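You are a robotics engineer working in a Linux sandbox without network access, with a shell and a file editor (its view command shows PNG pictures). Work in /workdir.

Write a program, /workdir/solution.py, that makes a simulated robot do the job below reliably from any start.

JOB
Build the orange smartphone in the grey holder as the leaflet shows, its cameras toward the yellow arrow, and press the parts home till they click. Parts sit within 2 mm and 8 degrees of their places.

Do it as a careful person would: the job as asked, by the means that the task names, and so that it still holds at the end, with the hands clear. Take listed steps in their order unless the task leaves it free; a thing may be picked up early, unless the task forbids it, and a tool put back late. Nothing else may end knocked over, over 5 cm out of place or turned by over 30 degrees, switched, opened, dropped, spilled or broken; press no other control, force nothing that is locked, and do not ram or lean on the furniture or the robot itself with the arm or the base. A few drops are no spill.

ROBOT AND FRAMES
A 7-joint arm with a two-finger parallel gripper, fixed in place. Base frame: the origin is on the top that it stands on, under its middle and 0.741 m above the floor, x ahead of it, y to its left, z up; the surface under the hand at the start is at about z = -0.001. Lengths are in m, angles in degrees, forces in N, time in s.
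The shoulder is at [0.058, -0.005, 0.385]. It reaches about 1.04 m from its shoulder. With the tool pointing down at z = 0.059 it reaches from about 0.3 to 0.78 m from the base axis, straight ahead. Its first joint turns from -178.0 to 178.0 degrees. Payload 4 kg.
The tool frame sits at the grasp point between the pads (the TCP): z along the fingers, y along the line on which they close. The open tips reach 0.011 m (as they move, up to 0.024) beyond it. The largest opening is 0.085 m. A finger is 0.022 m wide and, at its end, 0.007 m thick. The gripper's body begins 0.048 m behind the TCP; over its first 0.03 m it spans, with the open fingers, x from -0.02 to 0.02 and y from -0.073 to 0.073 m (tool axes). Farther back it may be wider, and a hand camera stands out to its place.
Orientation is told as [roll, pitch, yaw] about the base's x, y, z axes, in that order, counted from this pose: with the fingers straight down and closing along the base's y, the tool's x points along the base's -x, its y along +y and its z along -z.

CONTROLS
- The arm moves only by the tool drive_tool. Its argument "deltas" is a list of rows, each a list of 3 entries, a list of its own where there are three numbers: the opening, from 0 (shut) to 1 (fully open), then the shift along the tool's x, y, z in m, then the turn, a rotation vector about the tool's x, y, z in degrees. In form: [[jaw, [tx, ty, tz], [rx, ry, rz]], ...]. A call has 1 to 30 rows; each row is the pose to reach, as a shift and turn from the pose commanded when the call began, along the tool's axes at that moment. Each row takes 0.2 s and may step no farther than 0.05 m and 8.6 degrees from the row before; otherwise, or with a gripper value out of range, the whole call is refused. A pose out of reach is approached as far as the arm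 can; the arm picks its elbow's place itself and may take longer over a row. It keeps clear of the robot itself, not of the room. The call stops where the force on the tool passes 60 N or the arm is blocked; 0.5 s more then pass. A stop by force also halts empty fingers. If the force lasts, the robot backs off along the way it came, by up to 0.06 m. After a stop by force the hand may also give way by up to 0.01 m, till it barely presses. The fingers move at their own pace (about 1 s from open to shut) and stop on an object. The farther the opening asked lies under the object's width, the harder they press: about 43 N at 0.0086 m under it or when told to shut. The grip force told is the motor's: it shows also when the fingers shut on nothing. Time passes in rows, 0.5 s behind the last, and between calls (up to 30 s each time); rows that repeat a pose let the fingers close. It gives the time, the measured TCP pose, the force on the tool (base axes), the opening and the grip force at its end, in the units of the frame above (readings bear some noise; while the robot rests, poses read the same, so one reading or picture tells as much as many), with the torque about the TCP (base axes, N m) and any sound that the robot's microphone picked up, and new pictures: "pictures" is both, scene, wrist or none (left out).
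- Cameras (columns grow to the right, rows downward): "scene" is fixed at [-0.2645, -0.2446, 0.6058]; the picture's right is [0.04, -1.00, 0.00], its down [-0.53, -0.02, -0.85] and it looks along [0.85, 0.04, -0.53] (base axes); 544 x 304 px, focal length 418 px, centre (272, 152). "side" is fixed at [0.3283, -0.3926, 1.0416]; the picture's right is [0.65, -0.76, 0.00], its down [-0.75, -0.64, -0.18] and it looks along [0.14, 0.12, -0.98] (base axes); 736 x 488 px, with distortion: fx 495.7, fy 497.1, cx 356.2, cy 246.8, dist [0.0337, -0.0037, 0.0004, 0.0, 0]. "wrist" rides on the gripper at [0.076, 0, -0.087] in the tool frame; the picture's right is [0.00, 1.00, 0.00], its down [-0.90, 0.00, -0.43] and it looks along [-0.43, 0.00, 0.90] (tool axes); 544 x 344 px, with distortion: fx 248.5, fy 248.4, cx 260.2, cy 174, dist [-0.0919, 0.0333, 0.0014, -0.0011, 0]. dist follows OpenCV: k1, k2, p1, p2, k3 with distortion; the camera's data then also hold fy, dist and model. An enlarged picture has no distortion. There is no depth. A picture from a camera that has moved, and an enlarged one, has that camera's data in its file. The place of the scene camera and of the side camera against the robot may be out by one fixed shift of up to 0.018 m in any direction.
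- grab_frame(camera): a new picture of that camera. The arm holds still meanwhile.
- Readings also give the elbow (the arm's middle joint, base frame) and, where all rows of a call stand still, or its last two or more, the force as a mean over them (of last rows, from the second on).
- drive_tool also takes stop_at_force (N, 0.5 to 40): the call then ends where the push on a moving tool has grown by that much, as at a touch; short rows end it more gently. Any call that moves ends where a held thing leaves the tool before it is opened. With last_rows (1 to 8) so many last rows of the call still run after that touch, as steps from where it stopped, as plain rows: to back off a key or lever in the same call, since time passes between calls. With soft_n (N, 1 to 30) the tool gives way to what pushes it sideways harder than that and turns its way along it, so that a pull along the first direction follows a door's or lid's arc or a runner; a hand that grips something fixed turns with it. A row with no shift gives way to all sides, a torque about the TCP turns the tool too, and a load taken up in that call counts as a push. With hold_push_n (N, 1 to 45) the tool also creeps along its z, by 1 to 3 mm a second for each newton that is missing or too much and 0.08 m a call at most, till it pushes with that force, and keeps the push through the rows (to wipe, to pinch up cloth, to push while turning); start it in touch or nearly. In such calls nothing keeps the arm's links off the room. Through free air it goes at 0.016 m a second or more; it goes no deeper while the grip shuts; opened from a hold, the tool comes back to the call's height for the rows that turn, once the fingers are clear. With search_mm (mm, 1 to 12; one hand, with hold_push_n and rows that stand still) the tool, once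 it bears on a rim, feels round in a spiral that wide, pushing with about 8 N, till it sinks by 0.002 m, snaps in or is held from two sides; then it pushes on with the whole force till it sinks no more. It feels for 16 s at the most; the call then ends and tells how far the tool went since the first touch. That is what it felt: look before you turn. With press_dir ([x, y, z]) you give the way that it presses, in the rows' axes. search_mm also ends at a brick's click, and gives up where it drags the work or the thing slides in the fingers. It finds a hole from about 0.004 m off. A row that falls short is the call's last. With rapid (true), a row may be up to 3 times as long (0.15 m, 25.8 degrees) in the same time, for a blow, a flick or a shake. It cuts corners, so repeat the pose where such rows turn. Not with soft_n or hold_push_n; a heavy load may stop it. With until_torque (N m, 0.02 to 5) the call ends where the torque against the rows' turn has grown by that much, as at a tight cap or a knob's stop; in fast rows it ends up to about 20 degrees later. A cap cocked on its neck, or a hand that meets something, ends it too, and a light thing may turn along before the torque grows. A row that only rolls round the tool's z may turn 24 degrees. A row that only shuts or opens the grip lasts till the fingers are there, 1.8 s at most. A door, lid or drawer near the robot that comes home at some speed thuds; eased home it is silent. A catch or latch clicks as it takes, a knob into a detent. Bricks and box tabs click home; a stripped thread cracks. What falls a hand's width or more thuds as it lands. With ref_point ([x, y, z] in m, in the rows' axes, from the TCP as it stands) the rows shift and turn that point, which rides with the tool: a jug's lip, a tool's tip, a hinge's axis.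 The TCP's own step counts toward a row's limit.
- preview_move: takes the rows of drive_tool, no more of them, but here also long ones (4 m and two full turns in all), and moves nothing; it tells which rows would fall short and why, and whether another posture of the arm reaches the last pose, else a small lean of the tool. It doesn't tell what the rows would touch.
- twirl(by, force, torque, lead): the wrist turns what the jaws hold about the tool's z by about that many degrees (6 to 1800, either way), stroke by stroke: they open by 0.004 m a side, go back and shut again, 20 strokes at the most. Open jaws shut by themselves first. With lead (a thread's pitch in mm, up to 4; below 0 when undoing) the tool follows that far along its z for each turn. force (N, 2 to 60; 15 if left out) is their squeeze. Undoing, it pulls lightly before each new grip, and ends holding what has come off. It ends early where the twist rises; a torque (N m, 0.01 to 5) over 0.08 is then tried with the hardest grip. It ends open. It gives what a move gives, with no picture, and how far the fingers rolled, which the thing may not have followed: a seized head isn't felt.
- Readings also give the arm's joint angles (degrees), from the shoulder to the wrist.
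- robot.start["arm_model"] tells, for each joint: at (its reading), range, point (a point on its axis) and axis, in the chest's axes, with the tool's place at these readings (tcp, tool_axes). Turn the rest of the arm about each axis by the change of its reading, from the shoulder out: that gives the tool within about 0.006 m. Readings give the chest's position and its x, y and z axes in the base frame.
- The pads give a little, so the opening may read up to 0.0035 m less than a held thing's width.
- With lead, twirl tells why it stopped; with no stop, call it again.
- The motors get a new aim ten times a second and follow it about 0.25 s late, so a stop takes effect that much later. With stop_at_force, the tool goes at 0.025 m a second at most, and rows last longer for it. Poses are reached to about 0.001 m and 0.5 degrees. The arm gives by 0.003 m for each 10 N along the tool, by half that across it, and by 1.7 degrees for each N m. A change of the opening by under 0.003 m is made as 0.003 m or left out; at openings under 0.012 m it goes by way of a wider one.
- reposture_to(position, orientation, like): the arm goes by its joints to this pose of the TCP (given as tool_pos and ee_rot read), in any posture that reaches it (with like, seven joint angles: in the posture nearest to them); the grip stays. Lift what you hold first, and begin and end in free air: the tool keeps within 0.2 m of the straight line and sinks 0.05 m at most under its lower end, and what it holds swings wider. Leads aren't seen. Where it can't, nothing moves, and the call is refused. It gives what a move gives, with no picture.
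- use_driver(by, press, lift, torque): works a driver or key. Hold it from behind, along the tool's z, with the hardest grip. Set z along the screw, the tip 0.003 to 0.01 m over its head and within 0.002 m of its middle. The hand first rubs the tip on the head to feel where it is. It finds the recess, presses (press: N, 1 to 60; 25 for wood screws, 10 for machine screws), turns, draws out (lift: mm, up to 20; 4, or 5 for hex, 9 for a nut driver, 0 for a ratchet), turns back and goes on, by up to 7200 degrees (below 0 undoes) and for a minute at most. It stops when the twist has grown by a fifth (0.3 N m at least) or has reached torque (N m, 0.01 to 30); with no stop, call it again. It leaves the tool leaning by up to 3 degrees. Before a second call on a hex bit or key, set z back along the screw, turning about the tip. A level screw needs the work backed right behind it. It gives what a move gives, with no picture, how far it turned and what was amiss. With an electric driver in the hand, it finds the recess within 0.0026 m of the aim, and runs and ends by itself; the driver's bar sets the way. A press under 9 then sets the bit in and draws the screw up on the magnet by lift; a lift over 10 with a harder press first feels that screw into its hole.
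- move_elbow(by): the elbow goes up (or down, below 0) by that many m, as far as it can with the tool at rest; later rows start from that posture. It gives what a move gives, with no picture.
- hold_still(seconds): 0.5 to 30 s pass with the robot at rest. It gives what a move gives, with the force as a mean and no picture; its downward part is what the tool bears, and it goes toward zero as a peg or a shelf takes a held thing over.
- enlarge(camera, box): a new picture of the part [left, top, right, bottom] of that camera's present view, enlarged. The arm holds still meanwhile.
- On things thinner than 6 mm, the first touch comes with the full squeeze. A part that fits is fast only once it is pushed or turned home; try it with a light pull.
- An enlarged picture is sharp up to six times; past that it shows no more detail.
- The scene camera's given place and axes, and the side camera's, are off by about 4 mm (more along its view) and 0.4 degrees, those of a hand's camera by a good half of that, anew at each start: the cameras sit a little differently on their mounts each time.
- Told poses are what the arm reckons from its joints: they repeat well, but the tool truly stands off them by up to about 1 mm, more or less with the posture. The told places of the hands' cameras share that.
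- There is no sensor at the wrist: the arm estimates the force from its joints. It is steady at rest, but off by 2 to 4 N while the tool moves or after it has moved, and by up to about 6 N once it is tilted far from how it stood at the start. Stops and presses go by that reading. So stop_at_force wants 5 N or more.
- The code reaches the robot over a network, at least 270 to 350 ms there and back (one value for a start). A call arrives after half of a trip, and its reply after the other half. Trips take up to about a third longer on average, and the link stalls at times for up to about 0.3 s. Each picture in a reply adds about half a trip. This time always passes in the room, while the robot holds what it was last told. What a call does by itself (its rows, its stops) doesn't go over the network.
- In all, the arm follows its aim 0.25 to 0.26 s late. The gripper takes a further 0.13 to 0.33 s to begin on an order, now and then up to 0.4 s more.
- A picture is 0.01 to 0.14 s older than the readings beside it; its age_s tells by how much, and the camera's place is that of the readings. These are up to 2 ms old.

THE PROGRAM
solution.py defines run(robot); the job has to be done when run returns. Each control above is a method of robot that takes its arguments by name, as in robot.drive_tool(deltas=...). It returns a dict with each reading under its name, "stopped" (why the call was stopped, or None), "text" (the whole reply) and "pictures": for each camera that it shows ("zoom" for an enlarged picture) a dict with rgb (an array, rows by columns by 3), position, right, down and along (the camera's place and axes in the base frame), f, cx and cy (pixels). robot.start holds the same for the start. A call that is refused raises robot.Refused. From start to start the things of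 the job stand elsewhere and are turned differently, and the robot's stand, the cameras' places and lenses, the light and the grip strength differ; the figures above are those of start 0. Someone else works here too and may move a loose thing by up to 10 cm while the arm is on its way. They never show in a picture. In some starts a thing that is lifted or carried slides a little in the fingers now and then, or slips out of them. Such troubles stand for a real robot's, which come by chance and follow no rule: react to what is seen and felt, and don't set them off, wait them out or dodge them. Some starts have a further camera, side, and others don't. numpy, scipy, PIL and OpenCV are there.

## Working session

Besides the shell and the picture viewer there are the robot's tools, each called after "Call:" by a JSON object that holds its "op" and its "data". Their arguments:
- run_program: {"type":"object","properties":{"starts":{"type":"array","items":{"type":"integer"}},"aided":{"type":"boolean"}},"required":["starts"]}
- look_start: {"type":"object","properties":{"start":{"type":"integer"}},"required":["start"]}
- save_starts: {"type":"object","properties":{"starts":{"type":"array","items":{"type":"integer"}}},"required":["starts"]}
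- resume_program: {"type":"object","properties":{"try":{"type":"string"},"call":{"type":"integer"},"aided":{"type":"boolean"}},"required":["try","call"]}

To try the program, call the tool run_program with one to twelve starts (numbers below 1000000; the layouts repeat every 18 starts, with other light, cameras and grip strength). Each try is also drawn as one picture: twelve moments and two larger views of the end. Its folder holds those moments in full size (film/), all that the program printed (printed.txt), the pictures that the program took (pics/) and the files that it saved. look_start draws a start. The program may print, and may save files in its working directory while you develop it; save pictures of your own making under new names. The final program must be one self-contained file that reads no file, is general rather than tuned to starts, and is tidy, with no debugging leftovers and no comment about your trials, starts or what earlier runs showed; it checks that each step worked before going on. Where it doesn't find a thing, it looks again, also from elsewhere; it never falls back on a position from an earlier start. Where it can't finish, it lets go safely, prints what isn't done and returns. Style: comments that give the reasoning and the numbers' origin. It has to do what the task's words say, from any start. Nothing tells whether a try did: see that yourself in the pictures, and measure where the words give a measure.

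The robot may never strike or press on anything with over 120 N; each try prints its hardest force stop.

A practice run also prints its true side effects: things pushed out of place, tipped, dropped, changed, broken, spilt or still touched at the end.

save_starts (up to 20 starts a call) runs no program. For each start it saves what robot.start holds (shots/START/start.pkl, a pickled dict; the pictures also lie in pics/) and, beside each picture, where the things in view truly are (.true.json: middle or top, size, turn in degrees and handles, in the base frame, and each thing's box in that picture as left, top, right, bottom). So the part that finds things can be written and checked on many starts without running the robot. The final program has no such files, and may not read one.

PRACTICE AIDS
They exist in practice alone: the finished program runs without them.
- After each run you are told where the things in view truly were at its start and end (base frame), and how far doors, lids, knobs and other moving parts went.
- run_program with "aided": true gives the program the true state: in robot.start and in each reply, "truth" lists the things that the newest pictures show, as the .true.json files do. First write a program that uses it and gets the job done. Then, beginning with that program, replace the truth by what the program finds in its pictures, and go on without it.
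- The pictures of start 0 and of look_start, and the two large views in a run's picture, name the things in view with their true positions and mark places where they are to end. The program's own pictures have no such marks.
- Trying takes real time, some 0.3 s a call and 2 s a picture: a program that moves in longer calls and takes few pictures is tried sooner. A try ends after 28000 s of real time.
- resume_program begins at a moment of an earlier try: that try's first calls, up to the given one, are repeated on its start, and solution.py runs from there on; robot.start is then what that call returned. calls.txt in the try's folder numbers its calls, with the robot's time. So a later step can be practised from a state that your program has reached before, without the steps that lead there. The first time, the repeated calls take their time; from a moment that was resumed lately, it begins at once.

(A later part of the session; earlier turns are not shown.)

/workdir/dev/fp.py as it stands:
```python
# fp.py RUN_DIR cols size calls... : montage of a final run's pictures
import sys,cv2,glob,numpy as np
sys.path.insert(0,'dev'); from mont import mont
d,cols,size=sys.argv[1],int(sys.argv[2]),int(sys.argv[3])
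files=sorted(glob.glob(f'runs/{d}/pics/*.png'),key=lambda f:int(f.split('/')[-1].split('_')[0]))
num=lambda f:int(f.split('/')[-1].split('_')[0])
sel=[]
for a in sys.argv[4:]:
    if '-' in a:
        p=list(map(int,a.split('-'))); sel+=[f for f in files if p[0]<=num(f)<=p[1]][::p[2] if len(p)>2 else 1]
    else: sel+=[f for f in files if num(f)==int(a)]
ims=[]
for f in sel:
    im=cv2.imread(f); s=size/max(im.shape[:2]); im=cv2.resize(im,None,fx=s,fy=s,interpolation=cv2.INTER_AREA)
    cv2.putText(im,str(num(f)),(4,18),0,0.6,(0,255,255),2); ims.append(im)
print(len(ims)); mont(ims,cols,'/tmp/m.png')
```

View /tmp/m.png

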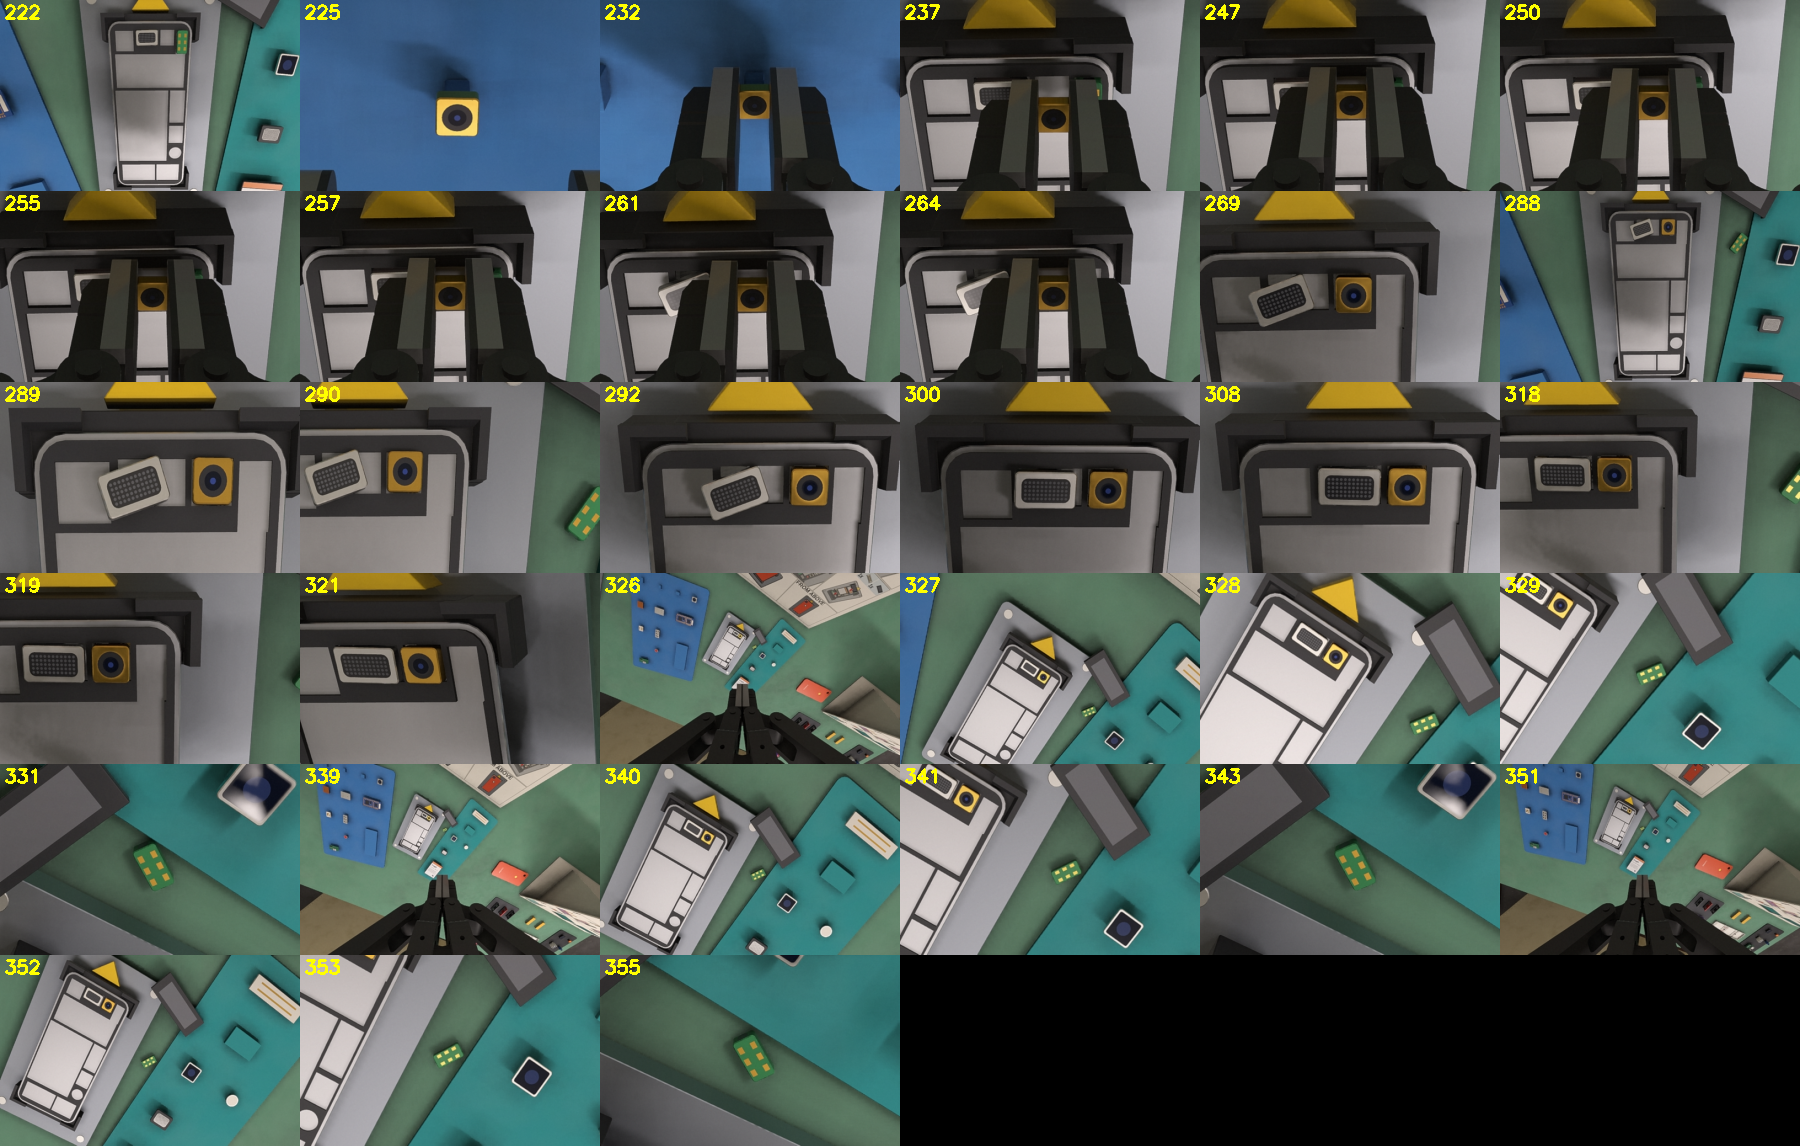

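```bash
cd /workdir && cat src/5_bench.py
```

```text
# ----------------------------------------------------------------- the bench

MAT, STAND = 3.8, 7.0  # a mat's thickness, and the height of the stands that carry the parts on it
SURVEY = 310.0  # the TCP's height for looking round, above the leaflets
CARRY = 72.0  # the TCP's height above the table on the way, clear of the finished phone
LIKELY, SURE = 0.45, 0.7  # the least score of a thing that is partly hidden, and the most that another thing gets
CERTAIN = 0.85  # a score that leaves no doubt
TILE = 130.0  # so much of the table shows the smallest part well enough in one picture
CELL, REACH = 1.5, 800  # the size of a cell in the map of the table, and how many there are to each side
FLAT = (2, 2, 0.01, 0.1, 0.1, 5)  # how far off the pose of a level thing at a known height may be
HELD = (2, 2, 0.01, 0.5, 0.5, 2)  # the same for a part between the pads
AFAR = (4, 4, 1.5, 0.1, 0.1, 5)  # the same for a level thing seen from high up, whose size tells little of its height
LEVEL = (4, 4, 4, 0.1, 0.1, 5)  # the same for a level thing seen from close by
FREE = (6, 6, 6, 8, 8, 5)  # the same for a thing that lies anyhow
# Points on the outside of the hand and its camera, and of the wrist behind them, in the tool's axes.
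HULL = np.array([(93, 0, -93), (80, 25, -85), (80, -25, -85), (-51, 0, -78), (45, 0, -150), (-45, 0, -150)]
                + [(0, side * y, z) for side in (1, -1) for y, z in ((45, -20), (70, -55), (45, -150))])
WRIST = np.array([(0, y, z) for y in (-55, 55) for z in (-230, -310, -390)])
# What a wide view shows at a pixel: bare table; one of the kit's mats; either; either, or anything that they surround.
BARE, MATS, FLOORING, LOW = range(4)


def floor_masks(view):
    """The table has little red in its colour, and the mats have still less."""
    tint, table = hue(cv2.blur(view.rgb, (3, 3)))[0], hue(TABLE)[0]
    table = np.median(np.vstack([tint[norm(tint - table, axis=2) < 0.11], table]), axis=0)
    bare = (norm(tint - table, axis=2) < 0.11).astype(np.uint8)
    plain = cv2.morphologyEx(bare | (tint[..., 0] < table[0]), cv2.MORPH_OPEN, np.ones((5, 5)))
    # A loose part may have a mat's colour, but it covers less than 900 pixels.
    _, patches, stats, _ = cv2.connectedComponentsWithStats(cv2.morphologyEx(plain & ~bare, cv2.MORPH_OPEN, np.ones((5, 5))))
    mats = ((patches > 0) & (stats[patches, cv2.CC_STAT_AREA] > 900)).astype(np.uint8)
    mats, flooring = (cv2.morphologyEx(mask, cv2.MORPH_CLOSE, np.ones((19, 19))) for mask in (mats, plain))
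    return cv2.medianBlur(bare, 3), binary_fill_holes(mats & ~bare), flooring, binary_fill_holes(plain)


class Bench:
    """Finds things, and keeps track of where they are and where there is room."""

    def __init__(self, robot, arm):
        self.robot, self.arm = robot, arm
        self.at = {}  # the latest pose of each thing whose place is known
        self.last = {}  # where each lost part was last
        self.fallen = set()  # the parts that may not be face up
        self.shapes = {}  # the shape that each part shows
        self.stands = {}  # boxes round the stands that parts were taken from
        self.mirages = []  # (part, pose) where a closer look did not find it
        self.overviews = []  # (wide view, its masks)
        self.table = 0.0
        self.mats = np.zeros((2 * REACH + 1,) * 2)  # a map of the table; positive where the latest views show a mat

    def shape(self, part):
        return self.shapes.get(part, part)

    def note(self, part, shape, T):
        """The kit is laid out the way round that it goes in, so of like turns the one nearest to the holder's is taken."""
        if shape.folds:
            askew = yaw_of(T) - yaw_of(self.at[HOLDER])
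            turn = wrap(askew, 360 / shape.folds) - askew
        elif tilt_of(T) > 10:  # a round part that leans is to be taken across its level diameter
            turn = np.degrees(np.arctan2(T[2, 1], T[2, 0]))
        else:  # and a level one square to the stands near it, or the fingers might take its own stand along
            nearest = min((box[0] for box in self.fixtures()), key=lambda P: apart(P, T))
            turn = (yaw_of(nearest) - yaw_of(T)) * (shape is part)
        self.at[part], self.shapes[part] = T @ level(yaw=turn), shape

    def note_stand(self, part, T, top):
        half = np.append(part.size * (0.3, 0.4) + 0.4, 0)  # a stand is 0.6 by 0.8 of its part
        self.stands.setdefault(part, (raised(T, top - T[2, 3]), -half, half))

    def lose(self, part, T):
        self.at.pop(part, None)
        self.last[part] = T

    def find_holder(self):
        """The fixed cameras suggest where the holder is and the hand's camera confirms it."""
        def suggestions():
            for camera in sorted(set(self.robot.start["pictures"]) - {"wrist"}):
                view = View(self.robot.grab_frame(camera=camera)["pictures"][camera])
                yield from (s.T for s in spot(view, HOLDER, level(450, 0, self.table), 850)[:2] if s.score > 0.3)
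            for bearing, distance in itertools.product((0, -40, 40, -80, 80), (400, 650)):
                yield level(yaw=bearing) @ level(distance, 0, self.table)

        for guess in suggestions():
            view = self.oversee(guess[:3, 3])
            for sighting in spot(view, HOLDER, guess, 250, spread=(5, 5, 10, 0.1, 0.1, 5)):
                # Nothing but the arrow tells its two ends apart.
                ways = [flattened(sighting.T) @ level(yaw=yaw) for yaw in (0, 180)]
                arrows = [likeness(view, ARROW, T @ level(y=HOLDER.faces[-1].y)) for T in ways]
                if sighting.score > 0.5 and max(arrows) > min(arrows) + 0.15:
                    self.at[HOLDER], self.table = ways[np.argmax(arrows)], sighting.T[2, 3]
                    return
        raise Trouble("the holder is not in sight")

    def oversee(self, point):
        """Takes a wide view from high above a point, or from as near to that as the arm gets."""
        arm = self.arm
        out = np.maximum(point[:2] - arm.shoulder[:2], (1, -np.inf))  # the hand does not go behind the shoulder
        place = arm.shoulder[:2] + out * np.clip(norm(out), 300, 670) / norm(out)
        arm.jaw = 0
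        arm.travel(arm.upright(*place, SURVEY, np.copysign(90, arm.joints[6])), SURVEY)
        view = arm.look()
        self.chart(view)
        return view

    def chart(self, view):
        masks = floor_masks(view)
        self.overviews.append((view, masks))
        (column, row), n = (view.T[:2, 3] / CELL).astype(int), 220
        points = lattice(level(column * CELL, row * CELL), n, CELL, self.table + MAT / 2)
        votes = cv2.remap(2.0 * masks[MATS] - 1, view.pixels(points).astype(np.float32), None, cv2.INTER_LINEAR)
        window = self.mats[REACH + row - n:REACH + row + n + 1, REACH + column - n:REACH + column + n + 1]
        window += 0.6 * view.shows(points) * (votes - window)

    def tiles(self, near, half):
        """Enlarged pictures of the table round the holder, outward from `near`, each with the pose of its middle."""
        tiles = carry(self.at[HOLDER], [(x * TILE, y * TILE, 0) for x in range(-3, 4) for y in (-2, -1, 0, 1)])
        tiles = [near] + [t for t in tiles if norm(t[:2] - near[:2]) > 30 and norm(t[:2]) > TILE and t[0] > -TILE / 2]
        while tiles:
            # The hand stays where it is for as long as that gives a good view of some tile.
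            offsets = abs(carry(inv(self.arm.T), tiles))
            handy = (offsets[:, 0] < 55) & (offsets[:, 1] < 210) & (self.arm.T[2, 3] > SURVEY - 10)
            k = np.argmin(norm(tiles - near, axis=1) - 1000 * handy)
            tile = tiles.pop(k)
            if not handy[k]:
                try:
                    self.oversee(tile)
                except Trouble as trouble:
                    print(f"{trouble}; looking elsewhere")
                    continue
            middle = level(*tile[:2], self.table + 6, yaw_of(self.arm.T))
            yield self.arm.look(carry(middle, [(x, y, 0) for x in (-half, half) for y in (-half, half)])), middle

    def survey(self, parts):
        """Looks over the table until each of the parts has been seen clearly."""
        best = dict.fromkeys(sorted(parts, key=lambda part: -part.size.prod()), LIKELY)
        half = TILE / 2 + 20 + 0.7 * min(part.size.max() for part in parts)
        for view, middle in self.tiles(self.at[HOLDER][:3, 3], half):
            for sighting in (s for part in best if best[part] < SURE for s in spot(view, part, middle, half + 15, spread=AFAR)):
                part, z = sighting.shape, np.clip(sighting.T[2, 3], self.table, self.table + MAT + STAND)
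                T = view.slide(flattened(sighting.T), z)
                # Screws, pockets and chips look like small parts, and these like each other.
                unsure = [p for p in parts if best[p] < SURE or p.size.max() < 30]
                if not self.may_lie_at(T, LOW) or part.size.max() < 30 and not self.vacant(T[:3, 3], 0, *unsure):
                    continue
                rivals = [p for p in parts if p is part or p in self.at and apart(self.at[p], T) < 6]
                score, bar = sighting.seen_in(view), max(best[p] for p in rivals)
                if score < max(bar - 0.1, 0.3) or bar > CERTAIN:
                    continue
                close = self.arm.look(carry(T, part.corners(16)))
                score = max([s.seen_in(close) for s in spot(close, part, T, 5, 8, AFAR)], default=0)
                if score > bar:
                    for rival in rivals:
                        best[rival] = LIKELY
                        self.at.pop(rival, None)
                    best[part] = score
                    self.note(part, part, T)
            if min(best.values()) >= SURE:
                return

    def may_lie_at(self, T, layer):
        """Rules out the robot's bolts, the pictures on the leaflets, and with FLOORING other people's things."""
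        return norm(T[:2, 3]) > 150 and self.seen_against(T[None, :3, 3], layer).max() > 0 or apart(T, self.at[HOLDER]) < 100

    def credit(self, part, shape, T):
        """How far a sighting is to be believed, going by where it is."""
        def alike(face):
            return norm(hue(face.colour)[0] - hue(shape.faces[0].colour)[0]) < 0.4

        # The top of another thing may look like the part; any patch of like colour may look like its plain back.
        patches = [(P @ level(face.x, face.y), face.w * face.h) for thing, P in self.at.items()
                   if thing is not part and apart(T, P) < 100 and T[2, 3] < P[2, 3] + thing.height + 3
                   for face in (thing.faces[:1] if shape is part and thing is not HOLDER else thing.faces) if alike(face)]
        if shape is not part:
            patches += [(P @ level(*np.add(low, high) / 2), np.subtract(high, low)[:2].prod())
                        for P, low, high in self.fixtures()]
        twin = any(apart(T, P) < 5 and 0.35 < area / shape.size.prod() < 2 for P, area in patches)
        twin |= shape is not part and not self.vacant(T[:3, 3], 0, part, FRAME, *(
            thing for thing in self.at if thing.faces[0].colour != shape.faces[0].colour))
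        misled = sum(p is part and apart(T, P) < 5 for p, P in self.mirages)
        return self.may_lie_at(T, LOW if shape is part else FLOORING) * 0.55 ** twin * 0.85 ** misled

    def search(self, part):
        """Finds a lost part, however it lies. What might be it is enlarged and read, outward from where it was."""
        near, half = self.last.get(part, self.at[HOLDER]), TILE / 2 + 12 + 0.7 * part.size.max()
        best, read = Sighting(0.3, None, None), []
        self.fallen.add(part)
        for k, (view, middle) in enumerate(self.tiles(near[:3, 3], half)):
            on_holder = apart(middle, self.at[HOLDER]) < half + 60
            hints = [s.T for z in (0, BED)[:1 + on_holder] for shape in [part] + part.overturned
                     for s in spot(view, shape, raised(middle, z), half + 15, spread=AFAR)
                     if s.score > (0.25 if shape is part else 0.45) and self.credit(part, shape, self.land(view, s.T)) > 0.6]
            hints += [T for T in blobs(view, part, middle, half) if apart(T, self.at[HOLDER]) > 30
                      and self.credit(part, part.overturned[0], self.land(view, T)) > 0.6 and self.vacant(T[:3, 3], 2, HOLDER)]
            for T in [flattened(near)] * (k == 0) + [self.land(view, T) for T in hints]:
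                if best.score < 0.65 and not any(apart(T, P) < 6 for P in read):
                    read.append(T)
                    close = self.arm.look(carry(T, part.corners(16)))
                    for sighting in self.readings(part, close, T, 6 + part.size.max() / 8):
                        P = self.land(close, flattened(sighting.T))
                        score = sighting.score * self.credit(part, sighting.shape, P) * (1 - apart(P, near) / 2000)
                        if apart(P, near) > 150 and self.seen_against(P[None, :3, 3], LOW)[-1, 0] < 0:
                            score *= 0.6  # it may be a drawing on a leaflet that stands in the line of sight
                        if score > best.score:
                            best = Sighting(score, P, sighting.shape)
            if best.score > (0.65 if k < 4 else 0.55):
                break
        if best.T is None:
            raise Trouble(f"the {part.name} is not in sight")
        self.note(part, part, best.T)  # how it lies is left to a closer look
        if best.shape is part and best.score > SURE:
            self.fallen.discard(part)

    def land(self, view, T):
        """Moves a pose along the line of sight onto whatever is known to be there. Low edges are known to about 1 mm."""
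        heights = np.arange(36.5, -1, -1)
        ray = np.array([view.slide(T, self.table + z) for z in heights])
        around = (heights < PLATE + 1)[:, None, None] * [(x, y, 0) for x in (-0.8, 0.8) for y in (-0.8, 0.8)]
        return ray[np.argmax(self.depths((ray[:, None, :3, 3] + around).reshape(-1, 3), None) > 0) // 4]

    def readings(self, part, view, T, radius):
        """How a part may lie within `radius` of T, going by one picture; the likeliest way comes first."""
        low = flattened(self.land(view, T))
        heights = {3 * round(z / 3) for z in (T[2, 3], low[2, 3], self.table + MAT + STAND)}
        flat = [view.slide(flattened(T), z) for z in heights]
        leaning = [raised(low, 4) @ level(yaw=yaw) @ pose(turn=(0, tilt, 0)) for yaw in range(0, 360, 45)
                   for tilt in (20, 40, 58) if np.sin(np.radians(tilt)) * part.size.min() < BED]
        found = []
        # The frame overhangs the holder's bed, and may hide some of a part that lies below it.
        below = view.behind([FRAME.box(self.at[FRAME])] if FRAME in self.at else [])
        # A plain shape also fits the outline of the part face up, so it has to fit much better.
        ways = [([part], flat + [T] * int(tilt_of(T) > 3), FREE, 1), ([part], leaning, FREE, 0.9),
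                (part.overturned[:1], flat, FREE, 0.8), (part.overturned[1:], flat, LEVEL, 0.78)]
        for shapes, guesses, spread, weight in ways if part in self.fallen else ways[:2]:
            if not any(s.score > SURE and s.shape is part for s in found):
                found += [Sighting(s.score * weight, s.T, shape) for shape in shapes for guess in guesses
                          for s in spot(view if guess[2, 3] > self.table + BED - 9 else below,
                                        shape, guess, radius, spread=spread)[:1]
                          if shape is not part or part not in self.fallen or shows_face(view, part, s.T)]
        return sorted((s for s in found if s.score > LIKELY), key=lambda s: -s.score)

    def examine(self, part):
        """Measures a loose part from close by, however it lies and whatever it lies on; returns the view."""
        arm, T = self.arm, self.at[part]

        def look_from_above(aside):
            here = arm.T
            ahead = 45 - np.clip(carry(inv(here), T[:3, 3])[0], 0, 45)
            steps = itertools.product((ahead, 0), (aside, -aside))
            arm.move(min((arm.within_reach(pose(flattened(here)[:3, :2] @ step) @ here) for step in steps), key=self.doubts))
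            second = arm.look(carry(T, part.corners(16)))
            arm.move(here)
            return second

        self.lose(part, T)
        view = arm.look(carry(T, part.corners(16)))
        found = self.readings(part, view, T, 16)
        if not found:  # a lamp may be mirrored in it
            view = look_from_above(50)
            found = self.readings(part, view, T, 16)
        if not found:
            self.mirages.append((part, T))
            raise Trouble(f"the {part.name} is not where it was")
        # A screw's head or an empty pocket beside it may look more like it than it does itself.
        places = [self.land(view, flattened(s.T)) for s in found]
        place = places[np.argmax([s.score * (0.01 + self.credit(part, s.shape, P)) for s, P in zip(found, places)])]
        found = [s for s, P in zip(found, places) if apart(P, place) < 3 + part.size.max() / 3]
        T, shape = found[0].T, found[0].shape
        if found[0].score > CERTAIN:
            self.mirages = [(p, P) for p, P in self.mirages if p is not part]
        if shape is part and tilt_of(T) > 10 and part.size.max() < 30:
            # In one picture a small thing's tilt looks like its mirror image; a second picture tells them apart.
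            views = [view, look_from_above(-35)]
            T = max((fit(part, views, s.T, FREE, 2) for s in found[:8] if s.shape is part), key=lambda f: f[1])[0]
        if shape is not part:  # a bare outline tells little of the distance
            T = flattened(fit(shape, [view], self.land(view, flattened(T)), FLAT, 2)[0])
        # The tilt of a small thing is uncertain: it counts only if it lifts a corner noticeably.
        elif np.ptp(carry(T, shape.corners())[::2, 2]) < 1.5 or tilt_of(T) < 1.5:
            T = flattened(fit(shape, [view], flattened(T), LEVEL)[0])
            T = view.slide(T, max(T[2, 3], self.table))
            self.fallen.discard(part)
        if shape in part.overturned[1:]:
            T, shape = on_side(view, part, shape, T), part
        self.note(part, shape, T)
        return view

    def fixtures(self):
        return [(self.at[HOLDER], low, high) for low, high in HOLDER_BOXES] + list(self.stands.values())

    def covered(self, part):
        return self.overlap(carry(self.at[part], [(0, 0, part.height)]), part) > 0

    def hidden(self, part, T):
        """The share of a part's corners that other things hide from the camera of a hand at T."""
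        top = carry(self.at[part], self.shape(part).corners(-1)[1::2])
        rays = top + np.linspace(0.02, 0.16, 8)[:, None, None] * ((T @ self.arm.mount)[:3, 3] - top)
        return (self.depths(rays.reshape(-1, 3), part).reshape(-1, 4).max(0) > 0).mean()

    def on_mat(self, points):
        column, row = np.clip(points[:, :2] / CELL + REACH + 0.5, 0, 2 * REACH).astype(int).T
        return self.mats[row, column] > 0

    def depths(self, points, but):
        """How far each point would have to rise to be clear of the table, the mats and all things but one."""
        depths = self.table + MAT * self.on_mat(points) - points[:, 2]
        boxes = self.fixtures() + [self.shape(thing).box(T, 0.3) for thing, T in self.at.items() if thing not in (HOLDER, but)]
        span = norm(np.ptp(points, axis=0)) + 110
        for T, low, high in boxes:
            if norm(T[:2, 3] - points[0, :2]) < span:
                q = carry(inv(T), points)
                over = ((q[:, :2] > low[:2]) & (q[:, :2] < high[:2])).all(1) & (tilt_of(T) < 50 or q[:, 2] > low[2])
                sunk = T is self.at.get(FRAME) and np.max([face.depth(q[over]) for face in FRAME.faces[2:]], 0) > 1
                depths[over] = np.maximum(depths[over], high[2] - (RIM - FLOOR) * sunk - q[over, 2])
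        return depths

    def overlap(self, points, but):
        return self.depths(points, but).max()

    def vacant(self, points, margin, *but):
        """Whether points, seen from above, are `margin` clear of all known things but some."""
        return np.all([(abs(carry(inv(flattened(T)), points)[..., :2]) > self.shape(thing).size / 2 + margin).any(-1)
                       for thing, T in self.at.items() if thing not in but], 0)

    def seen_against(self, points, layer):
        """For each wide view, 1 where it shows a point against that layer, -1 against anything else, 0 if not at all."""
        votes = []
        for view, masks in self.overviews:
            column, row = np.moveaxis(np.clip(view.pixels(points), 0, view.shape - 1).round().astype(int), -1, 0)
            votes.append(view.shows(points) * (2 * masks[layer][row, column].astype(int) - 1))
        return np.array(votes)

    def bare(self, points, but=None):
        return (self.seen_against(points, BARE).sum(0) > 0) & ~self.on_mat(points) & self.vacant(points, 3, but)

    def doubts(self, T):
        """How many points of the hand would be where the camera has not seen through to the table."""
        return (self.seen_against(carry(T, HULL), LOW).max(0) < 1).sum()

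    def roomy(self, T, but):
        """Whether a hand that leans far has only low things under it, and only flooring where it comes close."""
        points = carry(T, np.vstack([HULL, WRIST]))
        below, heights = points * (1, 1, 0) + (0, 0, self.table), points[:, 2] - self.table
        return (((self.seen_against(below, LOW).max(0) > 0) | (heights > 280))
                & ((self.seen_against(below, FLOORING).max(0) > 0) | (heights > 50))
                & (self.bare(below, but) | (heights > MAT + STAND + 10))).all()
```

```bash
cd /workdir && cat src/3_vision.py
```

```text
# -------------------------------------------------------------------- vision


def told_pose(picture):
    T = pose(np.array(picture["position"]) * 1000)
    T[:3, :3] = Rotation.from_matrix(np.transpose([picture[k] for k in ("right", "down", "along")])).as_matrix()
    return T


def white_balance(rgb):
    """Gains for red, green and blue that give the table, which is most of what is green, its own colour."""
    tint = hue(cv2.blur(rgb.astype(np.float32), (5, 5)))[0]
    green = (tint[..., 1] > tint[..., 0] + 0.08) & (tint[..., 1] > tint[..., 2] + 0.05)
    gains = TABLE / np.median(np.vstack([rgb[green], TABLE]), axis=0)
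    return gains / gains.mean()


class View:
    """An undistorted picture, its camera's pose, and boxes (pose, low, high) that hide things in it."""
    shade = 0.7  # how much darker than its model a thing may look, on a log scale

    def __init__(self, picture, T=None, boxes=(), gains=1.0):
        rgb, self.f = np.ascontiguousarray(picture["rgb"]), picture["f"]
        self.centre = np.array([picture["cx"], picture["cy"]]) - 0.5
        if picture.get("dist") is not None:
            K = np.array([[self.f, 0, self.centre[0]], [0, self.f, self.centre[1]], [0, 0, 1]])
            lens = K.copy()
            lens[1, 1] = picture.get("fy", self.f)
            rgb = cv2.undistort(rgb, lens, np.array(picture["dist"], float), None, K)
        self.rgb = cv2.GaussianBlur((rgb * gains).astype(np.float32), (0, 0), 0.7)
        self.shape = np.array(rgb.shape[1::-1])
        self.T = told_pose(picture) if T is None else T
        self.boxes = list(boxes)

    def behind(self, boxes):
        """The same view with more things in the way."""
        view = copy.copy(self)
        view.boxes = self.boxes + boxes
        return view

    def pixels(self, points):
        q = (points - self.T[:3, 3]) @ self.T[:3, :3]
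        return self.centre + self.f * q[..., :2] / np.maximum(q[..., 2:], 1)

    def sample(self, pixels):
        return cv2.remap(self.rgb, np.clip(pixels, -9, 9999).astype(np.float32), None, cv2.INTER_CUBIC,
                         borderMode=cv2.BORDER_REPLICATE)

    def slide(self, T, z):
        """Moves a pose along the line of sight to the height z."""
        ray = T[:3, 3] - self.T[:3, 3]
        return pose(ray * (z - T[2, 3]) / ray[2]) @ T

    def grain(self, point):
        """The size of a pixel at a point."""
        return max((point - self.T[:3, 3]) @ self.T[:3, 2], 1) / self.f

    def shows(self, points):
        pixels = self.pixels(points)
        seen = ((pixels > 3) & (pixels < self.shape - 4)).all(-1)
        for T, low, high in self.boxes:
            eye = carry(inv(T), self.T[:3, 3])
            ray = carry(inv(T), points) - eye + 1e-9
            a, b = (low - eye) / ray, (high - eye) / ray
            enter, leave = np.minimum(a, b).max(-1), np.maximum(a, b).min(-1)
            seen &= (enter > leave) | (enter > 1) | (leave < 0)
        return seen


def edges_of(model, T, eye):
    """The model's edge points and normals, in its own axes, as they show from `eye`."""
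    e = model.edges
    toward = ((carry(inv(T), eye)[:2] - e[:, :2]) * e[:, 2:4]).sum(1) > 0
    return np.c_[e[:, :2], np.where(toward, e[:, 4], e[:, 5])], np.c_[e[:, 2:4], np.zeros(len(e))]


class Match:
    """The picture's edges within `reach` pixels of where a model at T would have them."""

    def __init__(self, view, model, T, reach):
        points, normals = edges_of(model, T, view.T[:3, 3])
        seen = view.shows(carry(T, points)) & (model.widths > 3 * view.grain(T[:3, 3]))
        self.count, self.points, self.across = seen.sum(), points[seen], np.zeros((0, 2))
        self.found = self.weight = self.skew = np.zeros(0)
        known, side = model.steps[seen].any(1), np.argmax(np.c_[normals, -normals][seen], 1)
        side[(side == 3) & (model.size[1] < 6)] = 0  # the ends of a thin thing are too short to be judged one by one
        # Many things have a like outline, so the pattern inside has to agree as well; if there is none, every side.
        self.kinds = (known, ~known) if model.steps.any() else [side == k for k in set(side)]
        if not self.count:
            return
        normals, steps = normals[seen], model.steps[seen]
        at = view.pixels(carry(T, self.points))
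        along = view.pixels(carry(T, self.points + 0.1 * np.cross(normals, (0, 0, 1)))) - at
        along /= norm(along, axis=1)[:, None]
        across = along[:, ::-1] * (1, -1)
        outward = view.pixels(carry(T, self.points + 0.1 * normals)) - at
        self.across = across * np.sign((outward * across).sum(1))[:, None]
        s = np.arange(-reach - 1.5, reach + 1.6, 0.5)
        line = at[:, None] + s[:, None] * self.across[:, None]
        left, middle, right = (view.sample(line + k * along[:, None]) for k in (-1.2, 0, 1.2))
        profile = (left + middle + right) / 3
        slope, s = profile[:, 4:] - profile[:, :-4], s[3:-3]
        power = np.where(known[:, None], (slope * steps[:, None]).sum(2), norm(slope, axis=2))
        before, here, after = power[:, :-2], power[:, 1:-1], power[:, 2:]
        peaks = np.where((here >= before) & (here >= after) & (here > 6), here, 0)  # grain stays under 6
        best = np.arange(self.count), np.argmax(np.sqrt(peaks) * np.exp(-0.5 * (s / reach) ** 2), 1)
        a, b, c = before[best], here[best], after[best]
        offset = s[best[1]] + np.clip(0.25 * (a - c) / np.minimum(a - 2 * b + c, -1e-6), -0.25, 0.25)
        self.found = (at * self.across).sum(1) + offset
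        # In a mesh or in print there is some edge everywhere, but it seldom runs the right way.
        self.skew = norm((right - left)[:, 3:-3][best], axis=1) / np.maximum(norm(slope[:, 1:-1][best], axis=1), 6)
        self.skew *= np.minimum(model.widths[seen] / view.grain(T[:3, 3]) / 10, 1)  # small shapes look rounded
        # Rims are bevelled and catch the light, so printed edges count for more.
        self.weight = (peaks[best] > 0) * np.where(known, 1.0, 0.25)

    def misses(self, view, T):
        return (view.pixels(carry(T, self.points)) * self.across).sum(1) - self.found


def reaches(views, T, off):
    """How many pixels to look for edges, round by round, if a pose is right to about `off` mm."""
    return np.geomspace(np.clip(off / min(view.grain(T[:3, 3]) for view in views), 3, 24), 2, 4)


def adjust(sights, spread, rounds):
    """Robust least squares on edges.

    sights(x) lists (view, model, pose) for the unknowns x, which lie within about `spread`
    of zero. Returns x and, for each sight, the share of its visible edges that agree.
    """
    x, stiffness = np.zeros(len(spread)), 1 / np.square(spread)
    for reach in rounds:
        matches = [Match(*sight, reach) for sight in sights(x)]

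        def misses(values):
            return np.concatenate([m.misses(view, T) for m, (view, _, T) in zip(matches, sights(values))])

        r, weight = misses(x), np.concatenate([m.weight for m in matches])
        J = np.stack([(misses(x + e) - r) * 1e3 for e in 1e-3 * np.eye(len(x))], 1)
        d = np.zeros(len(x))
        for k in range(6):
            w = weight / (1 + ((r + J @ d) / max(0.7, reach / (1 + k))) ** 2) ** 2 / 0.4 ** 2
            d = -np.linalg.solve((J.T * w) @ J + np.diag(stiffness), (J.T * w) @ r + stiffness * x)
        x += d
    shares = []
    for m, (view, _, T) in zip(matches, sights(x)):
        slack = 1 + np.where(m.weight < 1, 0.2, 0.03) / view.grain(T[:3, 3])
        agree = (m.weight > 0) & (m.skew < 0.6) & (abs(m.misses(view, T)) < slack)
        worst = sorted(agree[kind].mean() for kind in m.kinds if kind.sum() >= 4)[:2]
        shares.append(np.sqrt(worst[0] * worst[-1]) if worst else 0.0)
    return x, shares


def fit(model, views, T, spread, off=0.8):
    """Refines a pose that is right to about `off` mm; returns it and the least share of agreeing edges."""
    def sights(x):
        moved = T @ pose(x[:3], x[3:6])
        # Each further picture's told place is good to 0.15 mm against the first one's.
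        shifts = np.vstack([np.zeros(3), x[6:].reshape(-1, 3)])
        return [(view, model, pose(shift) @ moved) for view, shift in zip(views, shifts)]

    x, shares = adjust(sights, [*spread] + [0.15] * (3 * len(views) - 3), reaches(views, T, off))
    return T @ pose(x[:3], x[3:6]), min(shares)


def hue(rgb):
    """Colour without brightness, and brightness, both on a log scale."""
    logs = np.log(np.maximum(rgb, 0) + 15)
    return logs - logs.mean(-1, keepdims=True), logs.mean(-1)


def likeness(view, model, T):
    """How well the colours inside the outline agree with the model's, from 0 to 1."""
    points, index = model.patches
    points = carry(T, points)
    seen = view.shows(points)
    if seen.mean() < 0.25:
        return 0.0
    index = index[seen]
    tint, light = hue(view.sample(view.pixels(points[seen])[None])[0])
    tint0, light0 = hue(model.blurred(round(1.2 * view.grain(T[:3, 3]), 1))[seen])
    # Glare washes a strong colour out, though not to grey unless the picture is all but white there.
    palest = np.where(light > np.log(215), 0.25, 0.55)
    tint0 *= np.minimum(np.maximum(norm(tint, axis=1), palest) / np.maximum(norm(tint0, axis=1), palest), 1)[:, None]
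    weight = 1 / np.sqrt(np.bincount(index)[index])
    gain = np.clip(np.average(light - light0, weights=weight), -view.shade, 0.6)  # from shade to glare
    uneven = (light - light0 - gain) / (0.55 if len(model.faces) > 1 else 0.3)  # unlike faces shine differently
    miss = (norm(tint - tint0, axis=1) / (0.25 + 0.3 * norm(tint0, axis=1))) ** 4 + uneven ** 4
    return np.average(1 / (1 + miss), weights=weight)


@dataclass
class Sighting:
    score: float
    T: np.ndarray
    shape: Model

    def seen_in(self, view):
        """The score, less the share of the thing that is out of sight."""
        return self.score * view.shows(carry(self.T, self.shape.patches[0])).mean()


def lattice(T, n, cell, z=0.0):
    """A square grid of points that reaches n cells from a pose's origin."""
    ticks = np.arange(-n, n + 1) * cell
    return carry(T, np.dstack([*np.meshgrid(ticks, ticks), np.full((len(ticks),) * 2, z)]))


def laid_flat(view, points, cell):
    """The picture laid onto a grid of points, on a log scale."""
    over = int(np.clip(round(cell / view.grain(points.mean((0, 1)))), 1, 3))
    flat = view.sample(cv2.resize(view.pixels(points), None, fx=over, fy=over))
    flat = cv2.resize(flat, points.shape[1::-1], interpolation=cv2.INTER_AREA)
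    return cv2.GaussianBlur(np.log(np.maximum(flat, 0) + 25), (0, 0), 0.6)


def edge_directions(view, points, cell):
    """The doubled direction of the picture's edges at a grid of points."""
    flat = laid_flat(view, points, cell)
    gx, gy = (cv2.Sobel(flat, -1, *order, scale=1 / 8) for order in ((1, 0), (0, 1)))
    xx, yy, xy = (gx * gx).sum(2), (gy * gy).sum(2), (gx * gy).sum(2)
    return (np.dstack([xx - yy, 2 * xy]) * (view.shows(points) / (xx + yy + 0.06 ** 2))[..., None]).astype(np.float32)


def spot(view, model, guess, radius, swing=180.0, spread=(2, 2, 0.5, 0.1, 0.1, 5)):
    """Sightings of a model within `radius` and `swing` of a guess, in the guess's plane, best first.

    Edge directions propose places whatever lies behind; fitted edges and colours then score them.
    A wide search is made on a coarse grid first.
    """
    eye, top, coarse = view.T[:3, 3], np.median(model.edges[:, 5]), radius > 30
    size = np.sqrt(model.size.prod())
    cell = max(size / 30 + 0.4 if coarse else size / 45, 0.25, 0.8 * view.grain(guess[:3, 3]))
    half = int(norm(model.size) / 2 / cell) + 3
    n = int(radius / cell) + half
    ticks = np.arange(-n, n + 1) * cell
    field = edge_directions(view, lattice(guess, n, cell, top), cell)
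    swing = min(swing, 180 / model.folds) if model.folds else 0
    yaws = np.linspace(-swing, swing, 2 * int(np.radians(swing) * half / 1.7 + 1) + 1) if swing > 3 else [0]
    scores = []
    for yaw in yaws:
        turn = level(yaw=yaw)
        edge, normal = (carry(turn, v[model.widths > 2 * cell]) for v in edges_of(model, guess @ turn, eye))
        ray = carry(inv(guess), eye) - edge
        edge = edge + ray * (top - edge[:, 2:]) / ray[:, 2:]
        column, row = np.clip(np.round(edge[:, :2] / cell).astype(int) + half, 0, 2 * half).T
        pattern = np.zeros((2 * half + 1, 2 * half + 1, 2), np.float32)
        np.add.at(pattern, (row, column), np.c_[normal[:, 0] ** 2 - normal[:, 1] ** 2, 2 * normal[:, 0] * normal[:, 1]])
        scores.append(cv2.matchTemplate(field, pattern / len(edge), cv2.TM_CCORR))
    scores = np.array(scores)
    best, ranked = scores.max(0), []
    peaks = np.argwhere((best > 0.15) & (best == cv2.dilate(best, np.ones((5, 5)))))
    for r, c in sorted(peaks, key=lambda peak: -best[tuple(peak)])[:25]:
        # Edges hardly tell a thing from itself turned end for end; its colours do.
        for reverse in (0, 180) if swing == 180 else (0,):
            T = guess @ level(ticks[c + half], ticks[r + half], 0, yaws[scores[:, r, c].argmax()] + reverse)
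            ranked.append(Sighting(best[r, c] * likeness(view, model, T), T, model))
    sightings = []
    for candidate in sorted(ranked, key=lambda s: -s.score)[:3]:
        if candidate.score > 0.08 and coarse:
            sightings += spot(view, model, candidate.T, min(3 * cell, 30), 8, spread)[:1]
        elif candidate.score > 0.08 and not any(s.score > 0.9 for s in sightings):
            T, share = fit(model, [view], candidate.T, spread, 2 * cell)
            sightings.append(Sighting(share * likeness(view, model, T), T, model))
    return sorted(sightings, key=lambda s: -s.score)


def blobs(view, part, middle, half):
    """Poses of patches that stand out from what is round them and could be the part, seen from any side."""
    cell = max(part.size.min() / 15, 1)
    points = lattice(middle, int(half / cell), cell)
    flat = np.clip((laid_flat(view, points, cell) - 3.1) * 100, 0, 255).astype(np.uint8)
    odd = (norm(flat - cv2.medianBlur(flat, 45).astype(float), axis=2) > 45) & view.shows(points)
    odd = cv2.morphologyEx(odd.astype(np.uint8), cv2.MORPH_OPEN, np.ones((3, 3)))  # drops thin shadows
    _, _, sizes, centres = cv2.connectedComponentsWithStats(odd)
    return [pose(points[round(row), round(column)] - middle[:3, 3]) @ middle
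            for (column, row), area in zip(centres[1:], sizes[1:, cv2.CC_STAT_AREA] * cell ** 2)
            if 0.7 * part.size.min() * part.height < area < 3 * part.size.prod()]


def shows_face(view, part, T):
    """The cover and the sensor look alike from both sides, but for a hole and a fine ring."""
    if part is COVER:
        hole = T @ level(*POCKETS[REAR_CAMERA])
        return view.shows(carry(hole, COVER_PATCH.corners())).all() and likeness(view, COVER_PATCH, hole) < 0.5
    return part is not SENSOR or fit(SENSOR_FACE, [view], T, (1, 1, 2, 0.1, 0.1, 0.1))[1] > 0.4


def on_side(view, part, shape, T):
    """The pose of a part that stands on a side: it faces the camera if its pattern shows, and else away."""
    if carry(inv(T), view.T[:3, 3])[1] < 0:
        T = T @ level(yaw=180)
    upright = pose((0, -part.height / 2, shape.height / 2), (-90, 0, 0)) @ level(yaw=90 * (shape.height != part.size[1]))
    facing = any(s.score > 0.4 for half in (0, 180) for s in spot(view, part, T @ upright @ level(yaw=half), 3, 0))
    return T @ level(yaw=180 * (not facing)) @ upright
```

```bash
cd /workdir && python3 dev/fp.py 097_start206 6 300 790-990; sed -n 815,850p runs/097_start206/calls.txt | tr '\n' ';'; cat runs/097_start200/pics/331_zoom.json
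```

```text
38
815 1621.0 s drive_tool;816 1621.3 s enlarge;817 1625.9 s drive_tool;818 1627.9 s drive_tool;819 1630.3 s drive_tool;820 1632.8 s drive_tool;821 1635.3 s drive_tool;822 1637.8 s drive_tool;823 1639.8 s drive_tool;824 1641.4 s drive_tool;825 1643.1 s drive_tool;826 1644.7 s drive_tool;827 1646.6 s drive_tool;828 1648.3 s drive_tool;829 1650.0 s drive_tool;830 1653.0 s drive_tool;831 1653.4 s enlarge;832 1658.1 s drive_tool;833 1660.1 s drive_tool;834 1662.6 s drive_tool;835 1664.1 s drive_tool;836 1665.8 s drive_tool;837 1667.3 s drive_tool;838 1669.3 s drive_tool;839 1671.0 s drive_tool;840 1672.7 s drive_tool;841 1677.5 s drive_tool;842 1677.9 s enlarge;843 1678.6 s enlarge;844 1679.4 s enlarge;845 1684.6 s drive_tool;846 1685.0 s enlarge;847 1691.7 s drive_tool;848 1692.0 s enlarge;849 1697.1 s drive_tool;850 1697.5 s enlarge;{"position": [0.7542, 0.2462, 0.1569], "right": [0.3353, -0.9422, 0.0015], "down": [-0.8505, -0.3019, 0.4308], "along": [-0.4054, -0.1457, -0.9025], "f": 1147.1, "cx": 279.6, "cy": 163.5, "age_s": 0.106}
```

View /tmp/m.png

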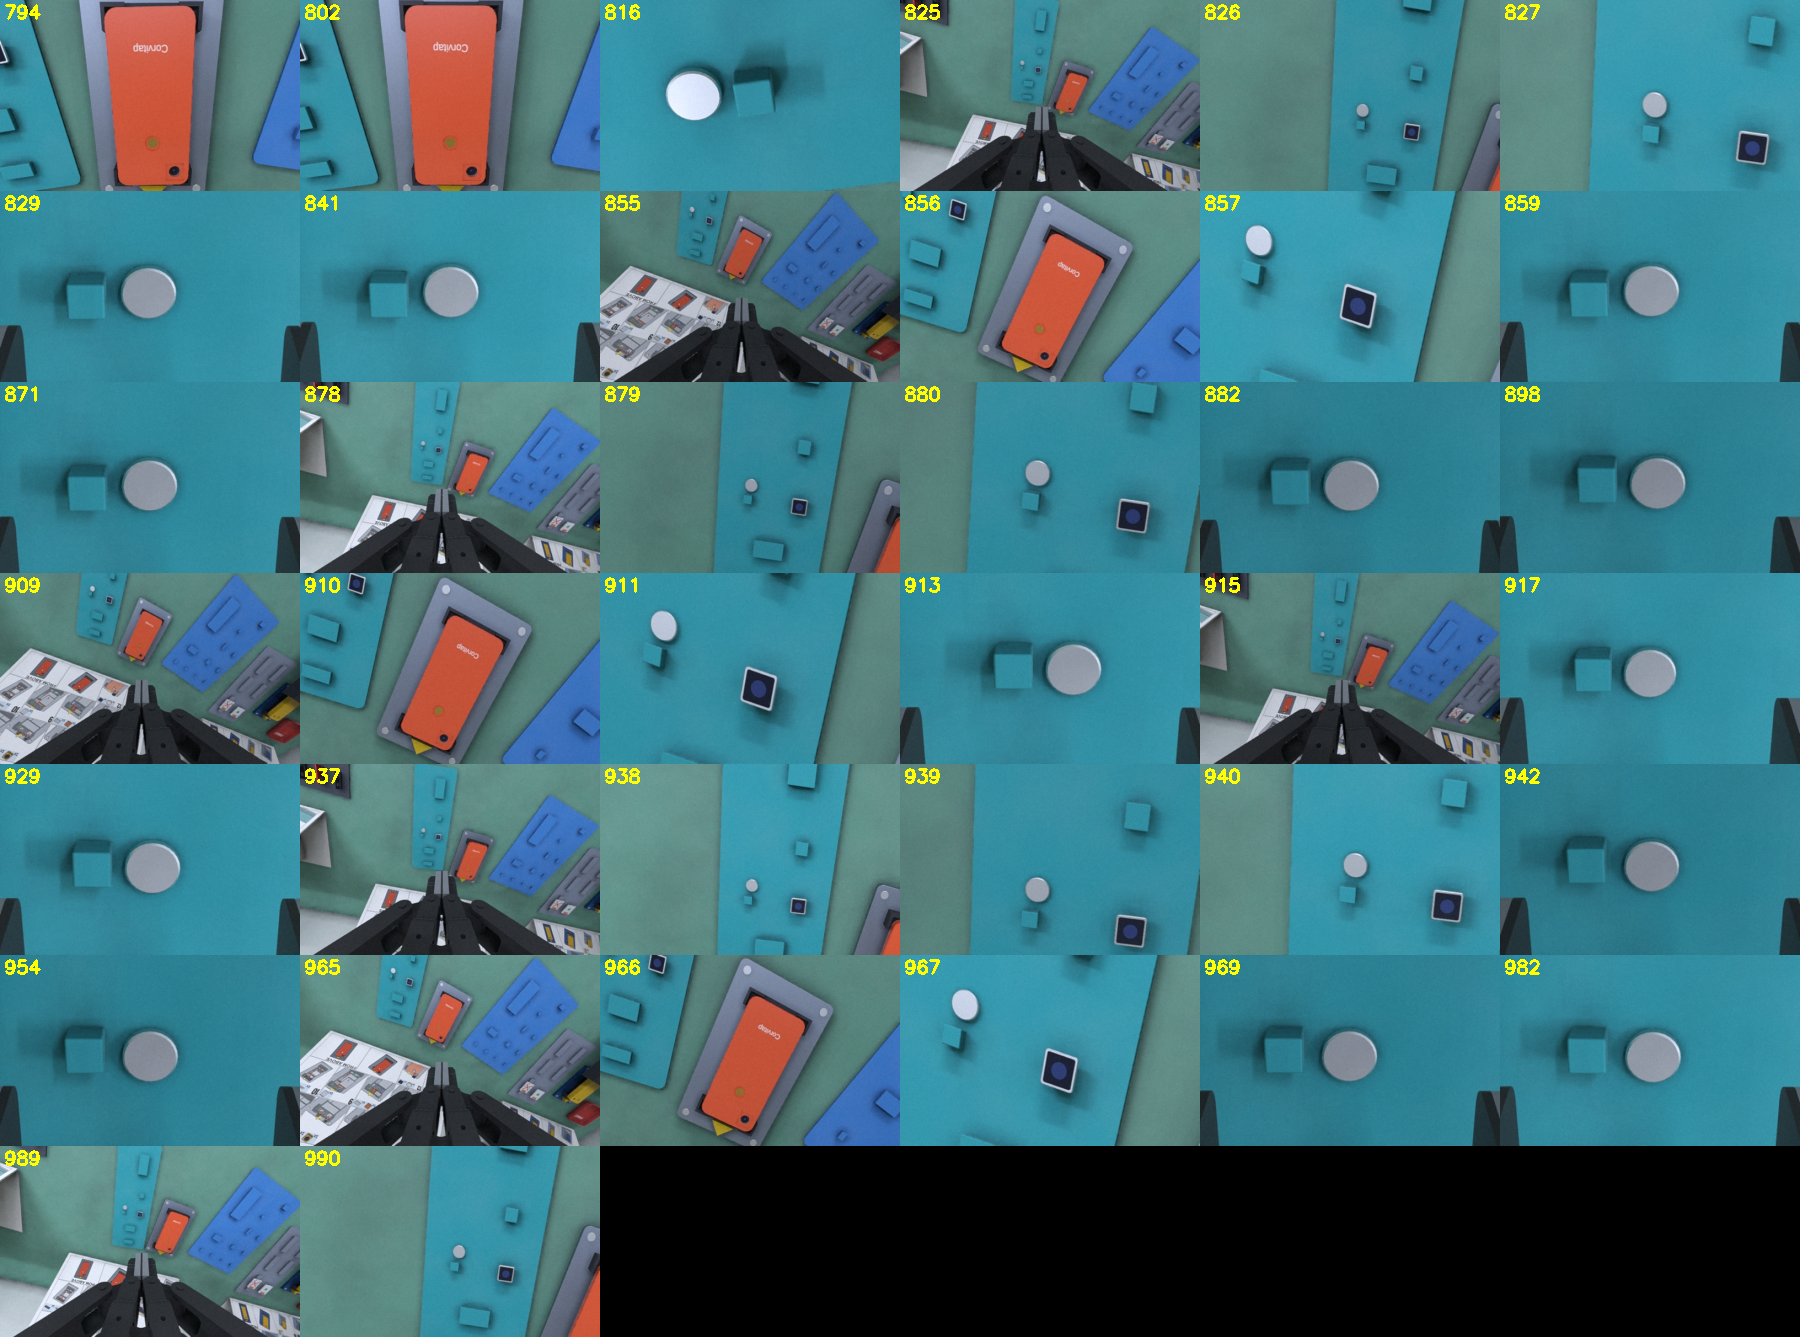

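```bash
cd /workdir && ls runs/097_start206/pics/*.png | sed 's/.*\///' | sort -n | tail -32 | tr '\n' ' '; python3 dev/fp.py 097_start206 5 380 1000-1200
```

```text
937_zoom.png 938_zoom.png 939_zoom.png 940_zoom.png 942_zoom.png 954_zoom.png 965_zoom.png 966_zoom.png 967_zoom.png 969_zoom.png 982_zoom.png 989_zoom.png 990_zoom.png 991_zoom.png 993_zoom.png 1003_zoom.png 1005_zoom.png 1007_zoom.png 1018_zoom.png 1019_zoom.png 1020_zoom.png 1023_zoom.png 1031_zoom.png 1034_zoom.png 1038_zoom.png 1043_zoom.png 1062_zoom.png 1068_zoom.png 1072_zoom.png 1077_zoom.png 1079_zoom.png 1084_zoom.png 17
```

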